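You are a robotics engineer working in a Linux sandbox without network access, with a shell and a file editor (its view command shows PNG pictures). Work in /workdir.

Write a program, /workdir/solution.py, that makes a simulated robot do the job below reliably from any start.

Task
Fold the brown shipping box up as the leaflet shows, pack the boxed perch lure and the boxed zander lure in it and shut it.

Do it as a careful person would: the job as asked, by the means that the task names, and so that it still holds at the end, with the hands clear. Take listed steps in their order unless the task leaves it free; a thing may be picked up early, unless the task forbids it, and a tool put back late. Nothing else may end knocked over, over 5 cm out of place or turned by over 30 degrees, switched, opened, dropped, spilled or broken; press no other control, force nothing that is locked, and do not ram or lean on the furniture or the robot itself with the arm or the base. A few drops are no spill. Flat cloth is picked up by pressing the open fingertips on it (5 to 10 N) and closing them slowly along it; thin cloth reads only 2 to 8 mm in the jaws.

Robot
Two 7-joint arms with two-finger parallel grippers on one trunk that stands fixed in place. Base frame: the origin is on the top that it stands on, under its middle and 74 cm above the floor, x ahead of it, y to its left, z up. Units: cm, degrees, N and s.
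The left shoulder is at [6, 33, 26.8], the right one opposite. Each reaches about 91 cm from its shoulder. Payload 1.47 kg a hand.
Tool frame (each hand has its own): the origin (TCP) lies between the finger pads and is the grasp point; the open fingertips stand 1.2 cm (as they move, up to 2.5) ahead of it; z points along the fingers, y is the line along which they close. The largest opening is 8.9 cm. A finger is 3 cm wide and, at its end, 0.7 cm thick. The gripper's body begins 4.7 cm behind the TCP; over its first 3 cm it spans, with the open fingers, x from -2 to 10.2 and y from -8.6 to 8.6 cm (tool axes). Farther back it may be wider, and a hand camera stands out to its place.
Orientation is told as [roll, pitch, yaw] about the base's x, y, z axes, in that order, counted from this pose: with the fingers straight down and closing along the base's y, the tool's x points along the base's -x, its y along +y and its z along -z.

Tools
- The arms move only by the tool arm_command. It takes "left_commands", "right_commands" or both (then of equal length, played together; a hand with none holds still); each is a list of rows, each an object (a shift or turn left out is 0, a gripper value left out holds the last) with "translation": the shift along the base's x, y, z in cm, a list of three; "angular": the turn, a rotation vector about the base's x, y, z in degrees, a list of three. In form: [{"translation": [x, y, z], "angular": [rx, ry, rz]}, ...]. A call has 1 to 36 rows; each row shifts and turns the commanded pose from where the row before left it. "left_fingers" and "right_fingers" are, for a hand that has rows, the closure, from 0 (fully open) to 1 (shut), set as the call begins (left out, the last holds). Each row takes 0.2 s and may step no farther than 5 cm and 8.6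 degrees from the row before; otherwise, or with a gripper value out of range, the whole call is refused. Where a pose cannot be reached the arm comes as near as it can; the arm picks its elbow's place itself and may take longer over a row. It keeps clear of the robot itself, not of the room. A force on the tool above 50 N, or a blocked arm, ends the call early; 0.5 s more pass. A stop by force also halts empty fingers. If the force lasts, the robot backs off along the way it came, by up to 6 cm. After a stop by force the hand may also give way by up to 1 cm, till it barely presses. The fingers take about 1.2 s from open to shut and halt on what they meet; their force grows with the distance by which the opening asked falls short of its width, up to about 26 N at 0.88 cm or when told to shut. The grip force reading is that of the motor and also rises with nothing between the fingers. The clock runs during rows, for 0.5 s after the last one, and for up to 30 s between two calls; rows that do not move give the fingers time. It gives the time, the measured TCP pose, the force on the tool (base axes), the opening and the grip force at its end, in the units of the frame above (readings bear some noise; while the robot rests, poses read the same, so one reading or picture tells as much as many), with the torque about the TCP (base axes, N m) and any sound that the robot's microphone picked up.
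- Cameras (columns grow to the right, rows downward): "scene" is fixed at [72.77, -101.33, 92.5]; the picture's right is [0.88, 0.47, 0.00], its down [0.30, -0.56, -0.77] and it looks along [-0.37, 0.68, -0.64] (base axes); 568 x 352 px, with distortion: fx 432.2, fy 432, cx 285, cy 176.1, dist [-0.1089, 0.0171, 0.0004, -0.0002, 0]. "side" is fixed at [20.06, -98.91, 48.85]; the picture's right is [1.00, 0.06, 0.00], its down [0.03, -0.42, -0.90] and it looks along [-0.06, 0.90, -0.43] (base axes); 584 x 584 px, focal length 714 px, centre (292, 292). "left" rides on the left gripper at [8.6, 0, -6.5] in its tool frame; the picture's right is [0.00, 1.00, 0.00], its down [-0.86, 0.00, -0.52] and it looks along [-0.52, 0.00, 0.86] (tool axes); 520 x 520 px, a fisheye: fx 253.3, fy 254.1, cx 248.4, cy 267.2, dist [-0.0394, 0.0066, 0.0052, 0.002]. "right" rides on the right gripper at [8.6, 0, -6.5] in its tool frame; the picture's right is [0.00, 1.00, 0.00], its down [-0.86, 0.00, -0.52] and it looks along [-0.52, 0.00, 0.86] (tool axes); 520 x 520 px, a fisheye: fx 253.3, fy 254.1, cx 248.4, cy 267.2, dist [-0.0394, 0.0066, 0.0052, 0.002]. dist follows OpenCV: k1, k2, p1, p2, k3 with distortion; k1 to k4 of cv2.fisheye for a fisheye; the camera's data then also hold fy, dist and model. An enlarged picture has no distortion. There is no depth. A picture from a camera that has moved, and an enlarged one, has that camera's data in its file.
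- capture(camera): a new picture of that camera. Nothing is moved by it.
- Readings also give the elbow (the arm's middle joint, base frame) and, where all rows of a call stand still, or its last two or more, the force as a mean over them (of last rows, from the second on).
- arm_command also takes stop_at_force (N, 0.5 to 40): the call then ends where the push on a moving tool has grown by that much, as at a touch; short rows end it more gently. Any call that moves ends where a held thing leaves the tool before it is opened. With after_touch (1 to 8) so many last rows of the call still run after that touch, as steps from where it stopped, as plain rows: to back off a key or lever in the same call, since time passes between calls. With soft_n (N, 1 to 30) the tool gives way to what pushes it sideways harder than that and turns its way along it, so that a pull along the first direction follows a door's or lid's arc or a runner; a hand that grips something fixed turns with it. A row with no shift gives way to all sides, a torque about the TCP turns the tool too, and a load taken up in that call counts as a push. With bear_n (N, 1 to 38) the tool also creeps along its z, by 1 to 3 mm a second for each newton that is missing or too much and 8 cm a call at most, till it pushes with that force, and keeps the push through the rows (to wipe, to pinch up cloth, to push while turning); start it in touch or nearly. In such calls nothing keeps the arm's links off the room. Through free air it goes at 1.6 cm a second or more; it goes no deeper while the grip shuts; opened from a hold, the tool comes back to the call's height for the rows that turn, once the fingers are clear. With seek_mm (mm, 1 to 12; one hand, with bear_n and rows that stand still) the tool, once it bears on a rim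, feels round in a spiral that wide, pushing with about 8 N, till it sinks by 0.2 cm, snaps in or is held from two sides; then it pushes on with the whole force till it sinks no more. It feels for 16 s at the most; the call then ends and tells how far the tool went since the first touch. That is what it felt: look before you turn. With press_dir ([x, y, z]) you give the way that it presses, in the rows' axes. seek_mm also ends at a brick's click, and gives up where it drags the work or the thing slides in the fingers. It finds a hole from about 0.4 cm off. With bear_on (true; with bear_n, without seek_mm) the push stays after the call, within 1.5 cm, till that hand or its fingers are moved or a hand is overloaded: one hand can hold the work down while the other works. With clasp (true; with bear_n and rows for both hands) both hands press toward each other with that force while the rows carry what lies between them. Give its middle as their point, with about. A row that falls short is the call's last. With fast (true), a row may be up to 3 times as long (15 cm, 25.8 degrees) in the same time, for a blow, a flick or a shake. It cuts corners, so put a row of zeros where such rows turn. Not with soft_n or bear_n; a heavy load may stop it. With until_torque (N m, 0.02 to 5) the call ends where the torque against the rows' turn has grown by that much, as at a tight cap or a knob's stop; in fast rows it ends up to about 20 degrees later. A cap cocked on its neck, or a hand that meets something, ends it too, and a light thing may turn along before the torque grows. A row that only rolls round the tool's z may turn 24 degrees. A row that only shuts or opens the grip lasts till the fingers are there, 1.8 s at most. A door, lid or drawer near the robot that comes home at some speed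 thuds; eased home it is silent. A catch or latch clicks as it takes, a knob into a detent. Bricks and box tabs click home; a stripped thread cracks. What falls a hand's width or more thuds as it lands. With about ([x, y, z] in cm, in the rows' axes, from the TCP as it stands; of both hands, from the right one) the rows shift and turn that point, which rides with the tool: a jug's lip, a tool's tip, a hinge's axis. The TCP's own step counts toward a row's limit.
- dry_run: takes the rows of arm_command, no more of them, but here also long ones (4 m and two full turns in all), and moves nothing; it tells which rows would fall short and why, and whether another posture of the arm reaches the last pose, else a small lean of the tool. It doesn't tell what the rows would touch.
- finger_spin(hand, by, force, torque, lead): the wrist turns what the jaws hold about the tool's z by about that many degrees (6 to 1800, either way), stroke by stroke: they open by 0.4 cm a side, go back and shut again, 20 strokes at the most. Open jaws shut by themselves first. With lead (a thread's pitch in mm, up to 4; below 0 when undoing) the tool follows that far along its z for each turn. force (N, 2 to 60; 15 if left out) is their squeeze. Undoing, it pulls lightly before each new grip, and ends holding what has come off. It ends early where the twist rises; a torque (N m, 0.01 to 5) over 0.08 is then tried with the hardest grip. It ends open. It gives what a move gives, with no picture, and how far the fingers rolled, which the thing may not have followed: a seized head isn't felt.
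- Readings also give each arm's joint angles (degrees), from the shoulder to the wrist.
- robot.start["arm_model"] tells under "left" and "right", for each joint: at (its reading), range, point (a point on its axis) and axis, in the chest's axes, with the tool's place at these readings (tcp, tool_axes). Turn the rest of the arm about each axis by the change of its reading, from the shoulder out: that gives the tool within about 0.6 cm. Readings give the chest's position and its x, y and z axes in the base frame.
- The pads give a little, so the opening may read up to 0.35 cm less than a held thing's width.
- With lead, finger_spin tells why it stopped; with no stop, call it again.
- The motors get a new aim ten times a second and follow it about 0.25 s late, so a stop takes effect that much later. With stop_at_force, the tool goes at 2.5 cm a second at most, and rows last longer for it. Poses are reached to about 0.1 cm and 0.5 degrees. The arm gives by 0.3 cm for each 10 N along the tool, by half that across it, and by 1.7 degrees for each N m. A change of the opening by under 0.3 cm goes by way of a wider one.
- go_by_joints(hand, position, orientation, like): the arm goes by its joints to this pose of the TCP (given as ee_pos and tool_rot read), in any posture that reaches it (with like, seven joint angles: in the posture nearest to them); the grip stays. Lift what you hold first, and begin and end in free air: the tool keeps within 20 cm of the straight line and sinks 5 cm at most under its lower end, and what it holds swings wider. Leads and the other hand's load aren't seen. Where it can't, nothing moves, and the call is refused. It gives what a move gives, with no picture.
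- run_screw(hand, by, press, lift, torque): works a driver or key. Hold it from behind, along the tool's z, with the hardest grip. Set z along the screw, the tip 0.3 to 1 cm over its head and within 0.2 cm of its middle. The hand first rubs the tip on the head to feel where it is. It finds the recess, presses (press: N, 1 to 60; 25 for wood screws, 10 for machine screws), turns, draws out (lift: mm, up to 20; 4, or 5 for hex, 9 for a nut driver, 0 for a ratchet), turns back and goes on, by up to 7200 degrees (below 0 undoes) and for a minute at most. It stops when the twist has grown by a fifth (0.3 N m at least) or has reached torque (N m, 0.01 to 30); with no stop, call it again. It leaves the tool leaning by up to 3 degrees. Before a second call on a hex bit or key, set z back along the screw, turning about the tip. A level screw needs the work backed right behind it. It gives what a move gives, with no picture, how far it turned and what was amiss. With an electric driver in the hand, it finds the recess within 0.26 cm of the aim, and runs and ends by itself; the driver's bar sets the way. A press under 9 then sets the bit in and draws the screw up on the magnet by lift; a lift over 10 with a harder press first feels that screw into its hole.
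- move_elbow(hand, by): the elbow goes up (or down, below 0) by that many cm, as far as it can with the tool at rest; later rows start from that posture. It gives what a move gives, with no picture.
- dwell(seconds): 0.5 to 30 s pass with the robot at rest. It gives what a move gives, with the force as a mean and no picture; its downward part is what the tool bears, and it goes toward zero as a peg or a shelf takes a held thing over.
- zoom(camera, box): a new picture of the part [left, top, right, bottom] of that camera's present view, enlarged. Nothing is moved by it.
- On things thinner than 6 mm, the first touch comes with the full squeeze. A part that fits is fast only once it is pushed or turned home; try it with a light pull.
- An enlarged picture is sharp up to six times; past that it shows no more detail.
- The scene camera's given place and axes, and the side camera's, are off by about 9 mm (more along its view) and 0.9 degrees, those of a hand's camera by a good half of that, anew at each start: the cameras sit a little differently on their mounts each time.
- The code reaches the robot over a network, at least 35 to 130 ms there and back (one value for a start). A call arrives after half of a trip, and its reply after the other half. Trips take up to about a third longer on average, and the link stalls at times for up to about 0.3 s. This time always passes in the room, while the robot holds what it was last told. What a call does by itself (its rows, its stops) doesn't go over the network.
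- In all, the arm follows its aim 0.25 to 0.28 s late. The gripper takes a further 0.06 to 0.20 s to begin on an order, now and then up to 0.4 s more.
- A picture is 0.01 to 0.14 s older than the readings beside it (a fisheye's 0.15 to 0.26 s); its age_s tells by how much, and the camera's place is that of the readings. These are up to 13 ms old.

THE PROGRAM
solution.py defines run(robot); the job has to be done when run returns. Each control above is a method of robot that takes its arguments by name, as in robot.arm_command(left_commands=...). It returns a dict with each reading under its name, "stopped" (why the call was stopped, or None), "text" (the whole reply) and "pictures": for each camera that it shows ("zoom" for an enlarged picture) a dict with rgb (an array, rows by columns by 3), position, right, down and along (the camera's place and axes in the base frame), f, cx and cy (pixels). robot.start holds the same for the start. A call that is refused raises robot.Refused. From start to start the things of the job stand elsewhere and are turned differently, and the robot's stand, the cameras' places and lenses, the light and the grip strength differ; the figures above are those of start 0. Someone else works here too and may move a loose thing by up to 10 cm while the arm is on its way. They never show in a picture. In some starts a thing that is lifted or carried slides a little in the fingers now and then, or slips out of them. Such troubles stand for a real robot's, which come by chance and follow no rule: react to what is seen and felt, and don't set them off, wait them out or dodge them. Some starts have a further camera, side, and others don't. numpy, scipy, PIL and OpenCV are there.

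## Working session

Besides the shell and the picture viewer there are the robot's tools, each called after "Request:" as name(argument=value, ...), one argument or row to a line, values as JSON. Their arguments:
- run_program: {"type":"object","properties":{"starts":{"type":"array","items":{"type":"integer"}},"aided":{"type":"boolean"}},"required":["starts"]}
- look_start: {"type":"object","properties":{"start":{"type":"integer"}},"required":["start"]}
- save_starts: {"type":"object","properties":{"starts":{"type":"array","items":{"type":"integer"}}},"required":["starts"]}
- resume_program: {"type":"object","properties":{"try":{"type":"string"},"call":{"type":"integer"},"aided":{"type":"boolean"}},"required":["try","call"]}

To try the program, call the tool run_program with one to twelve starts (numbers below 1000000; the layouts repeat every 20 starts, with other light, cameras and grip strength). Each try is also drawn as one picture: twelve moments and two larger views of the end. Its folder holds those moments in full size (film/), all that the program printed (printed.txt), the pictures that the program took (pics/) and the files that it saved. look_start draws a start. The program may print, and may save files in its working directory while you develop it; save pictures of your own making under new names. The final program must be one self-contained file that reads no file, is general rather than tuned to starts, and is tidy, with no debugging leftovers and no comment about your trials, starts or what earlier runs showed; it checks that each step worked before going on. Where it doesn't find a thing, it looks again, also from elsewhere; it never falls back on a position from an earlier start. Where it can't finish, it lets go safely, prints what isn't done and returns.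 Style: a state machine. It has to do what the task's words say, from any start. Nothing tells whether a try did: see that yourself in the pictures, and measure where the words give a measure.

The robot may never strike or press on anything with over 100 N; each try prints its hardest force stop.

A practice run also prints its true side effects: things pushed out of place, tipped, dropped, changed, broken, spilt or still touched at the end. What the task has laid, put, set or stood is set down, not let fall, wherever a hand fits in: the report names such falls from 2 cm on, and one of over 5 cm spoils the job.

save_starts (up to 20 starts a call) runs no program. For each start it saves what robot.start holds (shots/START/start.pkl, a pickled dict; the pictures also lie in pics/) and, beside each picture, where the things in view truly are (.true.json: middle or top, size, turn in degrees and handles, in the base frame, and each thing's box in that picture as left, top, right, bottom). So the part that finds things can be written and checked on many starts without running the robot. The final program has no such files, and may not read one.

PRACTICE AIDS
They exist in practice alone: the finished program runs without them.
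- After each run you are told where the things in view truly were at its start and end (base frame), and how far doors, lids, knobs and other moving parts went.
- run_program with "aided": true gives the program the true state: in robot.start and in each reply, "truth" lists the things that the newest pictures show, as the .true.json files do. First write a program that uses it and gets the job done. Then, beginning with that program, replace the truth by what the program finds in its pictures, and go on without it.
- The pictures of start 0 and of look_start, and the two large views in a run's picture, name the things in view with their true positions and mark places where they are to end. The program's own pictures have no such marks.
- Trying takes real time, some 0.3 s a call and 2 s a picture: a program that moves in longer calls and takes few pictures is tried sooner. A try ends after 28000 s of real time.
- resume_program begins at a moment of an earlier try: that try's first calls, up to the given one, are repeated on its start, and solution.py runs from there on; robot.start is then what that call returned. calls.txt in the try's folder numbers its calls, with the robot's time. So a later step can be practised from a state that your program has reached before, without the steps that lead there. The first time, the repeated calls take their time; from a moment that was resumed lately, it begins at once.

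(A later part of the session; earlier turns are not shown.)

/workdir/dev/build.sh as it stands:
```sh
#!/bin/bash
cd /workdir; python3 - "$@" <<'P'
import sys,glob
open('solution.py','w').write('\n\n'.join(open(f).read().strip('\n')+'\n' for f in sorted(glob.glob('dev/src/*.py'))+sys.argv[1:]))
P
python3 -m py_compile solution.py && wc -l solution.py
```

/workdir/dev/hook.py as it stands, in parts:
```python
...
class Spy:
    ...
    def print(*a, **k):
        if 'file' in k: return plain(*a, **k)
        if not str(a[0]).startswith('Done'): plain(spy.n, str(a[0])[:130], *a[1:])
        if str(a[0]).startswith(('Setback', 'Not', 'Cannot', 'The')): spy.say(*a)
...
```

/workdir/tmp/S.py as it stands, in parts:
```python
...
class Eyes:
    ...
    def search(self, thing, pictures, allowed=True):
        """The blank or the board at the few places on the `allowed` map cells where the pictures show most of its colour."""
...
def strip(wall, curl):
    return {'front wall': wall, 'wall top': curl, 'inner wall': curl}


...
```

```bash
cd /workdir/dev; cat src/d_things.py src/e_sight.py
```

```text
# ---------------------------------------------------------------- the box and the lures

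class Shape:
    """Flat convex panels, each given as (parent, outline) and hinged on its outline's first edge."""

    def __init__(self, panels, height, thickness):
        self.names = list(panels)
        self.parents = [self.names.index(parent or name) for name, (parent, _) in panels.items()]
        self.outlines = [vec(*[(x, y, height) for x, y in outline]) for _, outline in panels.values()]
        self.height, self.thickness = height, thickness
        self.inward = [self.inward_normals(outline) for outline in self.outlines]
        self.rims = [self.spaced(outline, 1.5)[0] for outline in self.outlines]
        marks = [self.edge_marks(i) for i in range(len(panels))]
        self.marks, self.tangents, self.hinged = (np.concatenate(part) for part in zip(*marks))
        self.owner = np.repeat(np.arange(len(panels)), [len(part[0]) for part in marks])

    @staticmethod
    def inward_normals(outline):
        normals = unit(np.cross(Z, np.roll(outline, -1, 0) - outline))
        return normals * np.sign(dot(normals, outline.mean(0) - outline))[:, None]

    @staticmethod
    def spaced(outline, gap, phase=0.):
        """Points along an outline, with the direction and the number of their edge."""
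        edges = np.roll(outline, -1, 0) - outline
        counts = np.maximum(np.round(length(edges) / gap), 1).astype(int)
        edge = np.repeat(np.arange(len(outline)), counts)
        shares = np.concatenate([(np.arange(n) + phase) / n for n in counts])
        return outline[edge] + shares[:, None] * edges[edge], unit(edges)[edge], edge

    def edge_marks(self, i):
        points, tangents, edge = self.spaced(self.outlines[i], 0.8, 0.5)
        keep = np.ones(len(points), bool)
        for child, parent in enumerate(self.parents):
            if parent == i != child:
                keep &= segment_distance(points, *self.outlines[child][:2]) > 0.2
        return points[keep], tangents[keep], (edge[keep] == 0) & (i > 0)

    def frames(self, angles):
        """Each panel's pose, for points given as on the flat blank."""
        frames = [np.eye(4)]
        for i, name in enumerate(self.names[1:], 1):
            fold = turn(np.cross(self.inward[i][0], Z), angles[name], self.outlines[i][0]) if angles.get(name) else np.eye(4)
            frames.append(frames[self.parents[i]] @ fold)
        return np.array(frames)

    def covers(self, i, points, margin=0.):
        return (dot(points[..., None, :] - self.outlines[i], self.inward[i]) > -margin).all(-1)

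    def surface(self, angles, gap=2.5):
        """Points spread over all panels, and the panel of each."""
        points, owners = [], []
        for i, frame in enumerate(self.frames(angles)):
            low, high = self.outlines[i].min(0), self.outlines[i].max(0)
            grid = block(*[np.linspace(low[k] + 0.3, high[k] - 0.3, round((high - low)[k] / gap) + 1) for k in (0, 1)], low[2:])
            points.append(apply(frame, grid[self.covers(i, grid)]))
            owners += [i] * len(points[-1])
        return np.concatenate(points), np.array(owners)


def band(half_width, near, far):
    return [(-half_width, near), (half_width, near), (half_width, far), (-half_width, far)]


def mirrored(outline, across, along=1):
    return [(x * across, y * along) for x, y in outline]


ACROSS = {'right': 1, 'left': -1}
ALONG = {'front': -1, 'back': 1}
BLANK = Shape({
    'floor': (None, band(9.4, -6.65, 6.65)),
    **{f'{side} side': ('floor', mirrored([(9.4, -6.3), (9.4, 6.3), (15.5, 6.3), (15.5, -6.3)], u))
       for side, u in ACROSS.items()},
    **{f'{side} {end} ear': (f'{side} side', mirrored([(9.7, 6.3), (15.4, 6.3), (15.4, 10.8), (14.55, 12.25), (9.7, 12.25)], u, v))
       for side, u in ACROSS.items() for end, v in ALONG.items()},
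    'front wall': ('floor', band(9.5, -6.65, -12.75)),
    'wall top': ('front wall', band(9.1, -12.75, -13.45)),
    'inner wall': ('wall top', [(-9.1, -13.45), (9.1, -13.45), (8.85, -19.45), (-8.85, -19.45)]),
    'back wall': ('floor', band(9.5, 6.65, 12.75)),
    'lid': ('back wall', band(8.97, 12.75, 25.05)),
    'flap': ('lid', [(-8.3, 25.05), (8.3, 25.05), (7.3, 30.3), (-7.3, 30.3)]),
    **{f'{side} wing': ('lid', mirrored([(8.97, 24.3), (8.97, 13.35), (10.2, 13.6), (11.5, 14.6), (12.8, 16.2), (13.7, 17.8),
                                         (14.25, 19.5), (14.25, 22.2)], u)) for side, u in ACROSS.items()},
}, height=0.15, thickness=0.3)

# A lure lies in a clear case on a coloured card; the card is what the cameras see.
CASE = vec(14.5, 4.8, 2)
CARD = Shape({'card': (None, band(7.2, -2.35, 2.35))}, height=0.3, thickness=0)
BOARD = Shape({'board': (None, band(9.5, -13.5, 13.5))}, height=0.5, thickness=1)
BOARD_TOP = 0.9


@dataclass
class Thing:
    """Where a thing lies (x, y, yaw), on what height, how far its panels are folded, and what may hide it."""
    name: str
    shape: Shape
    place: np.ndarray = None
    level: float = 0.
    angles: dict = field(default_factory=dict)
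    behind: 'Thing' = None

    @property
    def pose(self):
        return shift(self.level * Z) @ placed(self.place)

    def frames(self):
        return self.pose @ self.shape.frames(self.angles)

    def footprint(self, margin=0.):
        """The map cells under the thing."""
        return ndimage.distance_transform_edt(~cells_at(apply(self.pose, self.shape.surface(self.angles, 0.6)[0]))) <= margin

    def share_inside(self):
        """How much of a card lies within the walls of the box."""
        if self.behind is None:
            return 0
        points = apply(np.linalg.inv(self.behind.pose) @ self.pose, block(range(-7, 8), range(-2, 3), [0]))
        return (np.abs(points[:, :2]) < (9.6, 6.8)).all(1).mean()

    def changed(self, place=None, **angles):
        return replace(self, place=self.place if place is None else place, angles={**self.angles, **angles})
# ---------------------------------------------------------------- seeing

# A thing's colour next to the table's, as tests that must all hold: weights of log red, green and blue, and a least sum.
# The first test alone brings out its edges. The box is brown, the perch lure's card green and the zander lure's yellow.
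TINTS = {'table': vec((-1, 0, 1, -0.16)), 'box': vec((1, 0, -1, 0.22)),
         'perch': vec((-1.5, 1.8, -0.3, 0), (0, 6, -6, -0.3)),
         'zander': vec((0, 1.5, -1.5, 0.38), (8, -8, 0, 0.32), (-8, 8, 0, -2.2))}

# How well an outline must agree with the pictures to be taken at all, and to be taken without a further search.
LIKELY, SURE = 0.3, 0.65


def robot_blobs(hands, viewer):
    """Balls (centre, radius) that cover what the robot may hide from a hand's camera."""
    links = [(start, end, radius + 0.8) for start, end, radius in STAND]
    for hand in SIDE:
        joints = position(arm_frames(hand, hands.joints(hand)))
        links += [(joints[a], joints[b], radius) for a, b, radius in ((0, 2, 8), (2, 4, 8.5), (4, 6, 6))
                  if hand != viewer or a == 0]
        half, tip = hands.opening(hand) / 2, tip_ahead(hands.opening(hand))
        parts = [((0, 0, -15), (0, 0, -7), 5.5), ((-4, 0, -10), (9, 0, -8.5), 3)] if hand != viewer else []
        for side in (1, -1):
            parts += [((x, side * (half + 0.5), tip - 0.6), (x, side * (half + 0.8), tip - 4), 1.15) for x in (-1, 0, 1)]
            parts += [((0, side * (half + 1), tip - 4.6), (0, side * (half + 3.8), tip - 6.4), 2),
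                      ((0, side * (half + 3.8), tip - 6.4), (0, 0, -5), 2)]
        links += [(*apply(hands.pose(hand), vec(start, end)), radius) for start, end, radius in parts]
    return [(centre, radius) for start, end, radius in links
            for centre in np.linspace(np.maximum(start, (-99, -99, 0)), end, 2 + int(2 * length(end - start) / radius))]


class Picture:
    """A hand camera's picture in log colours, with a mask of what the robot does not hide."""

    def __init__(self, shot, hand, hands, eyes):
        self.shot, self.hand, self.eyes = shot, hand, eyes
        self.mount = shift(vec(*shot['position']))
        self.mount[:3, :3] = np.column_stack([shot['right'], shot['down'], shot['along']])
        self.logs = np.log(cv2.GaussianBlur(np.asarray(shot['rgb'], np.float32), (0, 0), 0.7) + 4)
        self.bright, self.tints = self.logs.mean(2), {}
        clear = (self.bright > math.log(13)).astype(np.uint8)
        clear[int(shot['cy'] + 0.6 * shot['f']):] = 0
        centres, radii = map(np.array, zip(*robot_blobs(hands, hand)))
        pixels, ahead = self.project(centres)
        distances = length(centres - position(self.mount))
        for pixel, distance, radius in zip(pixels[ahead], distances[ahead], radii[ahead]):
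            size = shot['f'] * math.asin(min(radius / distance, 0.6))
            cv2.circle(clear, np.round(pixel).astype(int).tolist(), round(size), 0, -1)
        self.clear = cv2.erode(clear, np.ones((7, 7)), borderValue=0)

    @property
    def pose(self):
        error = self.eyes.errors[self.hand]
        return self.mount @ moved(np.eye(4), error[:3], error[3:])

    def project(self, points, pose=None):
        pose = self.pose if pose is None else pose
        local = (points - position(pose)) @ pose[:3, :3]
        sideways = length(local[..., :2]) + 1e-9
        angle = np.arctan2(sideways, local[..., 2])
        spread = angle * np.polyval([*self.shot['dist'][::-1], 1], np.minimum(angle, 1.4) ** 2) / sideways
        scale, centre = vec(self.shot['f'], self.shot['fy']), vec(self.shot['cx'], self.shot['cy'])
        return centre + scale * local[..., :2] * spread[..., None], angle < 1.45

    @staticmethod
    def sample(image, pixels):
        rows_and_columns = [pixels[..., 1].ravel(), pixels[..., 0].ravel()]
        return ndimage.map_coordinates(image, rows_and_columns, np.float32, order=1).reshape(pixels.shape[:-1])

    def at(self, image, points):
        """The image's values where these points show, and whether they show."""
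        pixels, ahead = self.project(points)
        return self.sample(image, pixels), ahead & (self.sample(self.clear, pixels) > 0.5)

    def tint(self, name, tests=None):
        """Above 0 where the colour is the thing's."""
        if (name, tests) not in self.tints:
            colours = self.logs - self.eyes.table_colour[self.hand]
            self.tints[name, tests] = np.min([colours @ test[:3] - test[3] for test in TINTS[name][:tests]], 0)
        return self.tints[name, tests]

    def face(self, image, card):
        """The image's values over as much of a card as shows."""
        points = apply(card.pose, block(np.linspace(-6, 6, 25), np.linspace(-1.6, 1.6, 9), [CARD.height]))
        values, shown = self.at(image, points)
        return values[shown & in_sight(card.behind or card, points, position(self.pose))]

    def silhouette(self, thing):
        mask = np.zeros(self.clear.shape, np.uint8)
        for frame, rim in zip(thing.frames(), thing.shape.rims):
            pixels, ahead = self.project(apply(frame, rim))
            if ahead.sum() > 2:
                cv2.fillPoly(mask, [np.round(pixels[ahead] * 16).astype(np.int32)], 1, shift=4)
        return mask


def in_sight(thing, points, eye):
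    """Whether none of the thing's panels lies between the eye and each point."""
    free = np.ones(len(points), bool)
    for i, frame in enumerate(np.linalg.inv(thing.frames())):
        start, rays = apply(frame, points), apply(frame, eye[None]) - apply(frame, points)
        share = (thing.shape.height - start[:, 2]) / (rays[:, 2] + 1e-9)
        between = (share * length(rays) > 0.4) & (share < 1)
        free[between] &= ~thing.shape.covers(i, (start + share[:, None] * rays)[between], 0.1)
    return free


class Edges:
    """A thing's edges as one picture should show them, and how strongly it shows edges beside each."""
    OFFSETS = np.linspace(-1, 1, 41)

    def __init__(self, thing, picture, reach):
        shape, eye = thing.shape, position(picture.pose)
        frames = thing.frames()
        points = dot(frames[shape.owner, :3, :3], shape.marks[:, None]) + position(frames[shape.owner])
        tangents = dot(frames[shape.owner, :3, :3], shape.tangents[:, None])
        creased = np.array([abs(thing.angles.get(name, 0)) > 15 for name in shape.names])[shape.owner] | ~shape.hinged
        shown = picture.at(picture.clear, points)[1] & in_sight(thing, points, eye) & in_sight(thing.behind or thing, points, eye)
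        self.marks = np.flatnonzero(creased & shown)
        points, tangents, owner = points[self.marks], tangents[self.marks], shape.owner[self.marks]
        across = unit(np.cross(tangents, points - eye))
        self.pixels = picture.project(points)[0]
        along = picture.project(points + 0.25 * tangents)[0] - self.pixels
        self.normals = unit(along[:, ::-1] * (1, -1))
        self.scale = np.abs(dot(picture.project(points + 0.1 * across)[0] - self.pixels, self.normals)) * 10
        self.share = np.minimum(length(along) * 4 / self.scale, 1)

        # Against the table an edge shows as a step in colour; against card or the brown floor, as a change of brightness.
        covered = picture.silhouette(thing)
        probe = self.normals * (2 + 0.3 * self.scale[:, None])
        self.outward = np.round(picture.sample(covered, self.pixels - probe) - picture.sample(covered, self.pixels + probe))
        neighbour = np.where(shape.hinged[self.marks], np.array(shape.parents)[owner], owner)
        bulge = np.maximum(*[np.abs(dot(frames[i, :3, 2], across)) for i in (owner, neighbour)])
        self.rim = self.outward * bulge * shape.thickness / 2 * self.scale
        self.steps = self.OFFSETS * np.maximum(reach * self.scale, 2.5)[:, None]
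        line = self.pixels[:, None] + (self.rim[:, None] + self.steps)[..., None] * self.normals[:, None]
        strip = line + np.multiply.outer([-1, 0, 1], along)[:, :, None]
        tints, brights = ([picture.sample(image, strip + side * self.normals[:, None]).mean(0) for side in (-half, half)]
                          for image, half in ((picture.tint(thing.name, 1), 1.5), (picture.bright, 1)))
        colour, shade = self.outward[:, None] * (tints[0] - tints[1]) / (0.06 if shape is CARD else 0.1), np.abs(brights[0] - brights[1]) / 0.05
        within, beyond = (picture.sample(picture.tint(thing.name), line[np.arange(len(line)), 20 + side * self.outward.astype(int)])
                          for side in (-20, 20))
        self.coloured = (self.outward != 0) & ((beyond < 0) | (thing.shape is not BLANK))
        self.own = (within > -0.25) | (thing.shape is not CARD)
        self.strength = np.where(self.coloured[:, None], colour, shade * (np.minimum(*tints) > -0.05)) * picture.sample(picture.clear, line)

    def matches(self):
        """Each edge's distance in pixels from the best edge in the picture, and how far that is to be trusted."""
        best = np.argmax(np.sqrt(np.maximum(self.strength, 0)) * (1 - 0.4 * self.OFFSETS ** 2), 1)
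        peak = self.strength[np.arange(len(best)), best]
        near = np.abs(self.steps - self.steps[np.arange(len(best)), best, None]) < 3
        weights = np.maximum(self.strength - 0.6 * peak[:, None], 0) * near + 1e-9
        trust = np.clip(peak - 0.7, 0, 1) * self.share * np.where(self.coloured, 1, 0.25)
        return (weights * self.steps).sum(1) / weights.sum(1), trust * (best > 0) * (best < len(self.OFFSETS) - 1)

    def agreement(self):
        """For each edge, from -1 if the picture shows none near to 1 if it shows a clear one."""
        return np.clip((self.strength * (1 - 0.5 * self.OFFSETS ** 2)).max(1) * self.own - 1, -1, 1) * self.share


def best_places(grid, yaws, points, kinds, maps, count=5):
    """The few places on a grid where a pattern of points gathers most, each point from the map of its kind in `maps(yaw)`."""
    rows, columns, _ = grid.shape
    scores = np.zeros((len(yaws), rows, columns), np.float32)
    for score, yaw in zip(scores, yaws):
        padded = np.pad(maps(yaw), ((0, 0), (40, 40), (40, 40)))
        cells = np.round(apply(turn(Z, yaw), points)[:, :2] / length(grid[1, 0] - grid[0, 0])).astype(int) + 40
        for kind, (i, j) in zip(kinds, cells):
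            score += padded[kind, i:i + rows, j:j + columns]
    peaks = np.argwhere((scores == ndimage.maximum_filter(scores, 7, mode='wrap')) & (scores > max(0.4 * scores.max(), 0)))
    return [vec(*grid[i, j, :2], yaws[k]) for k, i, j in sorted(peaks, key=lambda peak: -scores[tuple(peak)])[:count]]


class Eyes:
    """Takes pictures, fits the things to them and learns on the way how the cameras sit on their mounts."""

    def __init__(self, hands):
        self.hands = hands
        self.errors, self.certainty, self.table_colour = dict.fromkeys(SIDE, np.zeros(6)), None, {}

    def look(self, *cameras):
        self.hands.wait(0.5)
        return [Picture(self.hands.call('capture', camera=hand)['pictures'][hand], hand, self.hands, self) for hand in cameras or SIDE]

    def learn_table_colour(self, pictures):
        """The table is the least red of what lies round the robot's feet."""
        for hand in SIDE:
            colours = []
            for picture in (picture for picture in pictures if picture.hand == hand):
                pixels, ahead = picture.project(block(range(-4, 27), range(-36, 37), [0]))
                pixels = pixels[ahead & (picture.sample(picture.clear, pixels) > 0.5)].astype(int)
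                colours.append(picture.logs[pixels[:, 1], pixels[:, 0]])
            colours = np.concatenate(colours)
            warmth = colours[:, 0] - colours[:, 2]
            self.table_colour[hand] = np.median(colours[np.abs(warmth - np.percentile(warmth, 15)) < 0.05], 0)

    def evidence(self, name, pictures, height, slack=0.):
        """A map of how much the pictures show of a thing's colour at that height: from -1 (none) to 1, and 0 where hidden."""
        seen = [picture.at(picture.tint(name), MAP + height * Z) for picture in pictures]
        votes = sum(np.clip((values + slack) * 15, -1, 1) * shown for values, shown in seen)
        return votes / np.maximum(sum(shown * 1 for _, shown in seen), 1)

    def fit(self, thing, pictures, free=(), reaches=(1.2, 0.7, 0.4, 0.4), learn=False):
        """The thing, moved and with its `free` panels turned so that its edges lie on those in the pictures."""
        count = 4 + len(free)
        size = count + 12 + 6 * len(pictures)
        firmness = 0.5 if thing.level > 3 else 1e6
        prior = np.diag(np.r_[[0.01] * 3, firmness, [0.02] * len(free), [0] * 12, np.tile([100] * 3 + [50] * 3, len(pictures))])
        prior[count:count + 12, count:count + 12] = self.certainty + (0 if learn else 1e6) * np.eye(12)
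        total = np.zeros(size)

        def altered(change):
            angles = {name: thing.angles.get(name, 0) + change[4 + k] for k, name in enumerate(free)}
            return replace(thing.changed(thing.place + change[:3], **angles), level=thing.level + change[3])

        def marks(change):
            frames = altered(change).frames()[thing.shape.owner]
            return dot(frames[:, :3, :3], thing.shape.marks[:, None]) + position(frames)

        for reach in reaches:
            points = marks(np.zeros(count))
            nudged = [marks(0.05 * step) for step in np.eye(count)]
            slopes, misses, trusts = [], [], []
            for n, picture in enumerate(pictures):
                edges = Edges(thing, picture, reach)
                seen = [picture.project(each[edges.marks])[0] for each in nudged]
                seen += [picture.project(points[edges.marks], picture.pose @ moved(np.eye(4), step[:3], step[3:]))[0] for step in 0.05 * np.eye(6)]
                effect = dot(np.array(seen) - edges.pixels, edges.normals).T / 0.05
                slope = np.zeros((len(effect), size))
                slope[:, :count] = effect[:, :count]
                for first in (count + 6 * list(SIDE).index(picture.hand), count + 12 + 6 * n):
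                    slope[:, first:first + 6] = effect[:, count:]
                slopes.append(slope)
                miss, trust = edges.matches()
                misses.append(miss)
                trusts.append(trust)
            slope, miss, trust = map(np.concatenate, (slopes, misses, trusts))
            change = np.zeros(size)
            for tolerance in np.geomspace(6 * reach, 0.8, 6):
                weights = trust / (1 + ((miss - slope @ change) / tolerance) ** 2) ** 2
                normal = slope.T * weights @ slope + prior
                change = np.linalg.solve(normal, slope.T * weights @ miss - prior @ total)
            thing = altered(change)
            total[:count + 12] += change[:count + 12]
            for k, hand in enumerate(SIDE):
                self.errors[hand] = self.errors[hand] + change[count + 6 * k:count + 6 * k + 6]
        if learn:
            self.certainty = np.linalg.inv(np.linalg.inv(normal)[count:count + 12, count:count + 12])
        return thing

    def quality(self, thing, pictures):
        """How well the thing's outline agrees with the pictures, from -1 to 1, and on how many points that rests."""
        edges = [Edges(thing, picture, 0.35) for picture in pictures]
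        agreement = np.concatenate([each.agreement()[each.outward != 0] for each in edges])
        return agreement.sum() / (sum(each.share[each.outward != 0].sum() for each in edges) + 5), len(agreement)

    def measure(self, thing, pictures, states):
        """The thing as it is believed to be or in one of these states, whichever explains the pictures best.

        Also gives its lead over the states that differ much from it.
        """
        options = [thing, *(thing.changed(**state) for state in states)]
        scores = np.array([self.likeness(option, pictures) for option in options])
        angles = np.array([[option.angles.get(panel, 0) for panel in states[0]] for option in options])
        best = np.argmax(scores - np.minimum(np.abs(angles - angles[0]).max(1) / 8, 2))
        lead = scores[best] - scores[np.abs(angles - angles[best]).max(1) > 20].max()
        return self.fit(options[best], pictures, [panel for panel in states[0] if panel != 'wall top'], (0.7, 0.4, 0.3)), lead

    @staticmethod
    def likeness(thing, pictures):
        """How well the pictures show the thing's edges, less how much they show of other colours within its outline."""
        score = 0
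        for picture in pictures:
            foreign = np.clip(-picture.tint(thing.name) * 15, 0, 1) * picture.clear
            pixels_per_cm = picture.shot['f'] / length(position(picture.pose) - position(thing.pose))
            score += Edges(thing, picture, 0.4).agreement().sum() - (foreign * picture.silhouette(thing)).sum() / pixels_per_cm ** 2
        return score

    def find(self, thing, pictures):
        """The thing near its last place or else anywhere; None if the pictures do not show it."""
        raised = [panel for panel, angle in thing.angles.items() if abs(angle) > 10 and panel != 'wall top']
        found = self.fit(thing, pictures, raised)
        if self.quality(found, pictures)[0] < SURE:
            found = self.best([found, *(self.search_card if thing.shape is CARD else self.search)(thing, pictures)], pictures)
            if found and thing.shape is BLANK and 'back wall' not in raised:
                # A lid that no longer lies flat shifts much of the outline.
                guesses = [self.fit(thing.changed(found.place, **{'back wall': angle}), pictures, raised) for angle in (0, 3, 6, 9)]
                found = self.best(guesses, pictures, SURE) or found
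        elif thing.shape is BLANK:
            found = self.fit(found, pictures, raised, (0.4, 0.3), learn=True)
        return found and found.changed(**{panel: thing.angles[panel] for panel in raised})

    def best(self, things, pictures, least=LIKELY):
        qualities = [self.quality(thing, pictures) for thing in things]
        scores = [(quality * count, n) for n, (quality, count) in enumerate(qualities) if quality > least]
        return things[max(scores)[1]] if scores else None

    @staticmethod
    def mottled(card, pictures):
        """Whether a card's place shows a lure's mixed colours rather than plain brown; this holds even in the box's shade."""
        faces = [picture.face(picture.logs @ vec(-1.3, 2.3, -1), card) for picture in pictures]
        spreads = [np.ptp(np.percentile(values, (25, 90))) for values in faces if len(values) > 90]
        return bool(spreads) and np.mean(spreads) > 0.055

    def calibrate(self, pictures):
        """Finds the flat blank and, by its outline, how the cameras sit; None if it is not to be seen."""
        self.errors, self.certainty = dict.fromkeys(SIDE, np.zeros(6)), np.eye(12) / 0.4 ** 2
        self.learn_table_colour(pictures)
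        blank = self.best(self.search(Thing('box', BLANK), pictures), pictures, -0.3)
        return blank and self.best([self.fit(blank, pictures, reaches=(1.2, 0.7, 0.4, 0.4, 0.3), learn=True)], pictures)

    def search(self, thing, pictures, allowed=True):
        """The blank or the board at the few places on the `allowed` map cells where the pictures show most of its colour."""
        width = int(np.ptp(np.concatenate(thing.shape.outlines)[:, 0])) + 4
        points = thing.shape.surface(thing.angles, 3 if thing.shape is BLANK else 1.2)[0]
        if thing.shape is BOARD:
            points = points[~BOARD.covers(0, points, -2)]
        heights, levels = np.unique(np.round(points[:, 2] / 1.5) * 1.5, return_inverse=True)
        evidence = np.array([self.evidence(thing.name, pictures, height) for height in heights])
        evidence = (evidence - ndimage.grey_opening(evidence, (1, width, width))) * allowed
        places = best_places(MAP, range(0, 360 if thing.shape is BLANK else 180, 6), points, levels, lambda yaw: evidence)
        return [self.fit(thing.changed(place), pictures, reaches=(2, 1.2, 0.7, 0.4)) for place in places]

    def search_card(self, card, pictures):
        """A card at the few places near its last one where its colour rises most over the surroundings, all along its edges."""
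        steps, rise = np.arange(-27, 27, 0.25), 0
        grid = position(card.pose) + block(steps, steps, [CARD.height]).reshape(len(steps), -1, 3)
        for picture in pictures:
            values, shown = picture.at(picture.tint(card.name, 1), grid)
            near = ndimage.maximum_filter(picture.at(picture.tint(card.name), grid)[0], 4) > -0.05
            rise += np.stack(np.gradient(values), -1) * (ndimage.binary_erosion(shown) & near)[..., None]
        points, _, edges = CARD.spaced(CARD.outlines[0], 0.8, 0.5)
        places = best_places(grid, range(0, 180, 3), points, edges, lambda yaw: [
            ndimage.maximum_filter(np.clip(rise @ way[:2] * 20, -1, 1), 2) for way in apply(turn(Z, yaw), CARD.inward[0])], 12)
        places = [place + 180 * Z * round((card.place[2] - place[2]) / 180) for place in places]
        cards = [self.fit(card.changed(place), pictures, reaches=(0.5, 0.4, 0.4)) for place in places]
        return [card for card in cards if self.credible(card, pictures)]

    def credible(self, card, pictures):
        """Whether a card shows a good outline and its own colour, and does not run through a wall of the box."""
        quality, count = self.quality(card, pictures)
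        tints = np.concatenate([picture.face(picture.tint(card.name), card) for picture in pictures])
        return quality > 0.52 and count > 30 and (tints > -0.04).sum() > 0.2 * len(tints) and not 0.05 < card.share_inside() < 0.95
```

```bash
cd /workdir/runs; grep -H -E "has moved|not to be seen" */log.txt | sed 's/  */ /g' | cut -c1-140; echo; grep -H "track" 0[56]*/log.txt | python3 -c "
import sys,re
for l in sys.stdin:
    m=re.search(r'track (\w+) moved \[([^]]*)\]',l)
    if m:
        v=list(map(float,m[2].split()))
        if (v[0]**2+v[1]**2)**.5>3 and m[1]!='box' and 'start' in l and int(l.split(':')[1].split()[0])>20: print(re.sub(' +',' ',l.strip())[:150])
" | head -40; grep -l -i -E "someone|moved by" */printed.txt | head
```

```text
054_start15/log.txt:422 990 Setback: the zander has moved.
054_start15/log.txt:438 1010 Setback: the zander has moved.
058_start22/log.txt:437 924 Setback: the perch has moved.
058_start30/log.txt:634 1294 Setback: the box has moved.
059_start25/log.txt:329 688 Setback: the box has moved.
059_start33/log.txt:584 1157 Setback: the zander is not to be seen.
059_start36/log.txt:564 1111 Setback: the zander has moved.
059_start36/log.txt:596 1159 Setback: the zander has moved.
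059_start36/log.txt:623 1204 Setback: the zander is not to be seen.
062_start36/log.txt:610 1192 Setback: the zander is not to be seen.
062_start36/log.txt:638 1229 Setback: the zander is not to be seen.
065_start29/log.txt:303 640 Setback: the box has moved.
065_start29/log.txt:338 691 Setback: the box is not to be seen.

054_start15/log.txt:422 990 track zander moved [ 11.4 -56.9 -93.1] error [ 11.3 -56.9 87.5] quality 0.54 45 BIG
054_start15/log.txt:438 1010 track zander moved [ 11.3 -56.9 -93.4] error [ 11.3 -56.9 87.3] quality 0.55 45 BIG
059_start34/log.txt:498 1038 track perch moved [-7.9 -0.4 -0.2] error [0. 0. 0.4] -0.0 quality 0.79 48
059_start36/log.txt:541 1072 track zander moved [-2.2 11.2 0.2] error [-2.3 11.6 -0.1] 0.1 quality 0.76 51 BIG
059_start36/log.txt:564 1111 track zander moved [ 2.3 -17.5 -0. ] error [ 0. -0.2 0.9] 0.1 quality 0.93 80
059_start36/log.txt:574 1121 track zander moved [-7. 11.7 -1.2] error [-7. 11.5 -0.3] 0.1 quality 0.54 31 BIG
059_start36/log.txt:596 1159 track zander moved [ 7. -18.1 -3.3] error [ 0.2 -0.5 -3.6] 0.1 quality 0.74 84 BIG
059_start36/log.txt:615 1180 track zander moved [ 1. 16.9 36. ] error [-15.7 -26.5 22.7] 0.1 quality 0.50 23 BIG
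062_start36/log.txt:602 1180 track zander moved [ 5.6 11.2 -0.8] error [-33.2 -12.1 -66.1] 0.1 quality 0.78 47 BIG
067_start54/log.txt:535 1085 track perch moved [-7.9 -0.4 0.1] error [-0.1 -0. 0.8] -0.0 quality 0.87 48
```

```bash
cd /workdir; dev/build.sh dev/hook.py
```

```text
2256 solution.py
```

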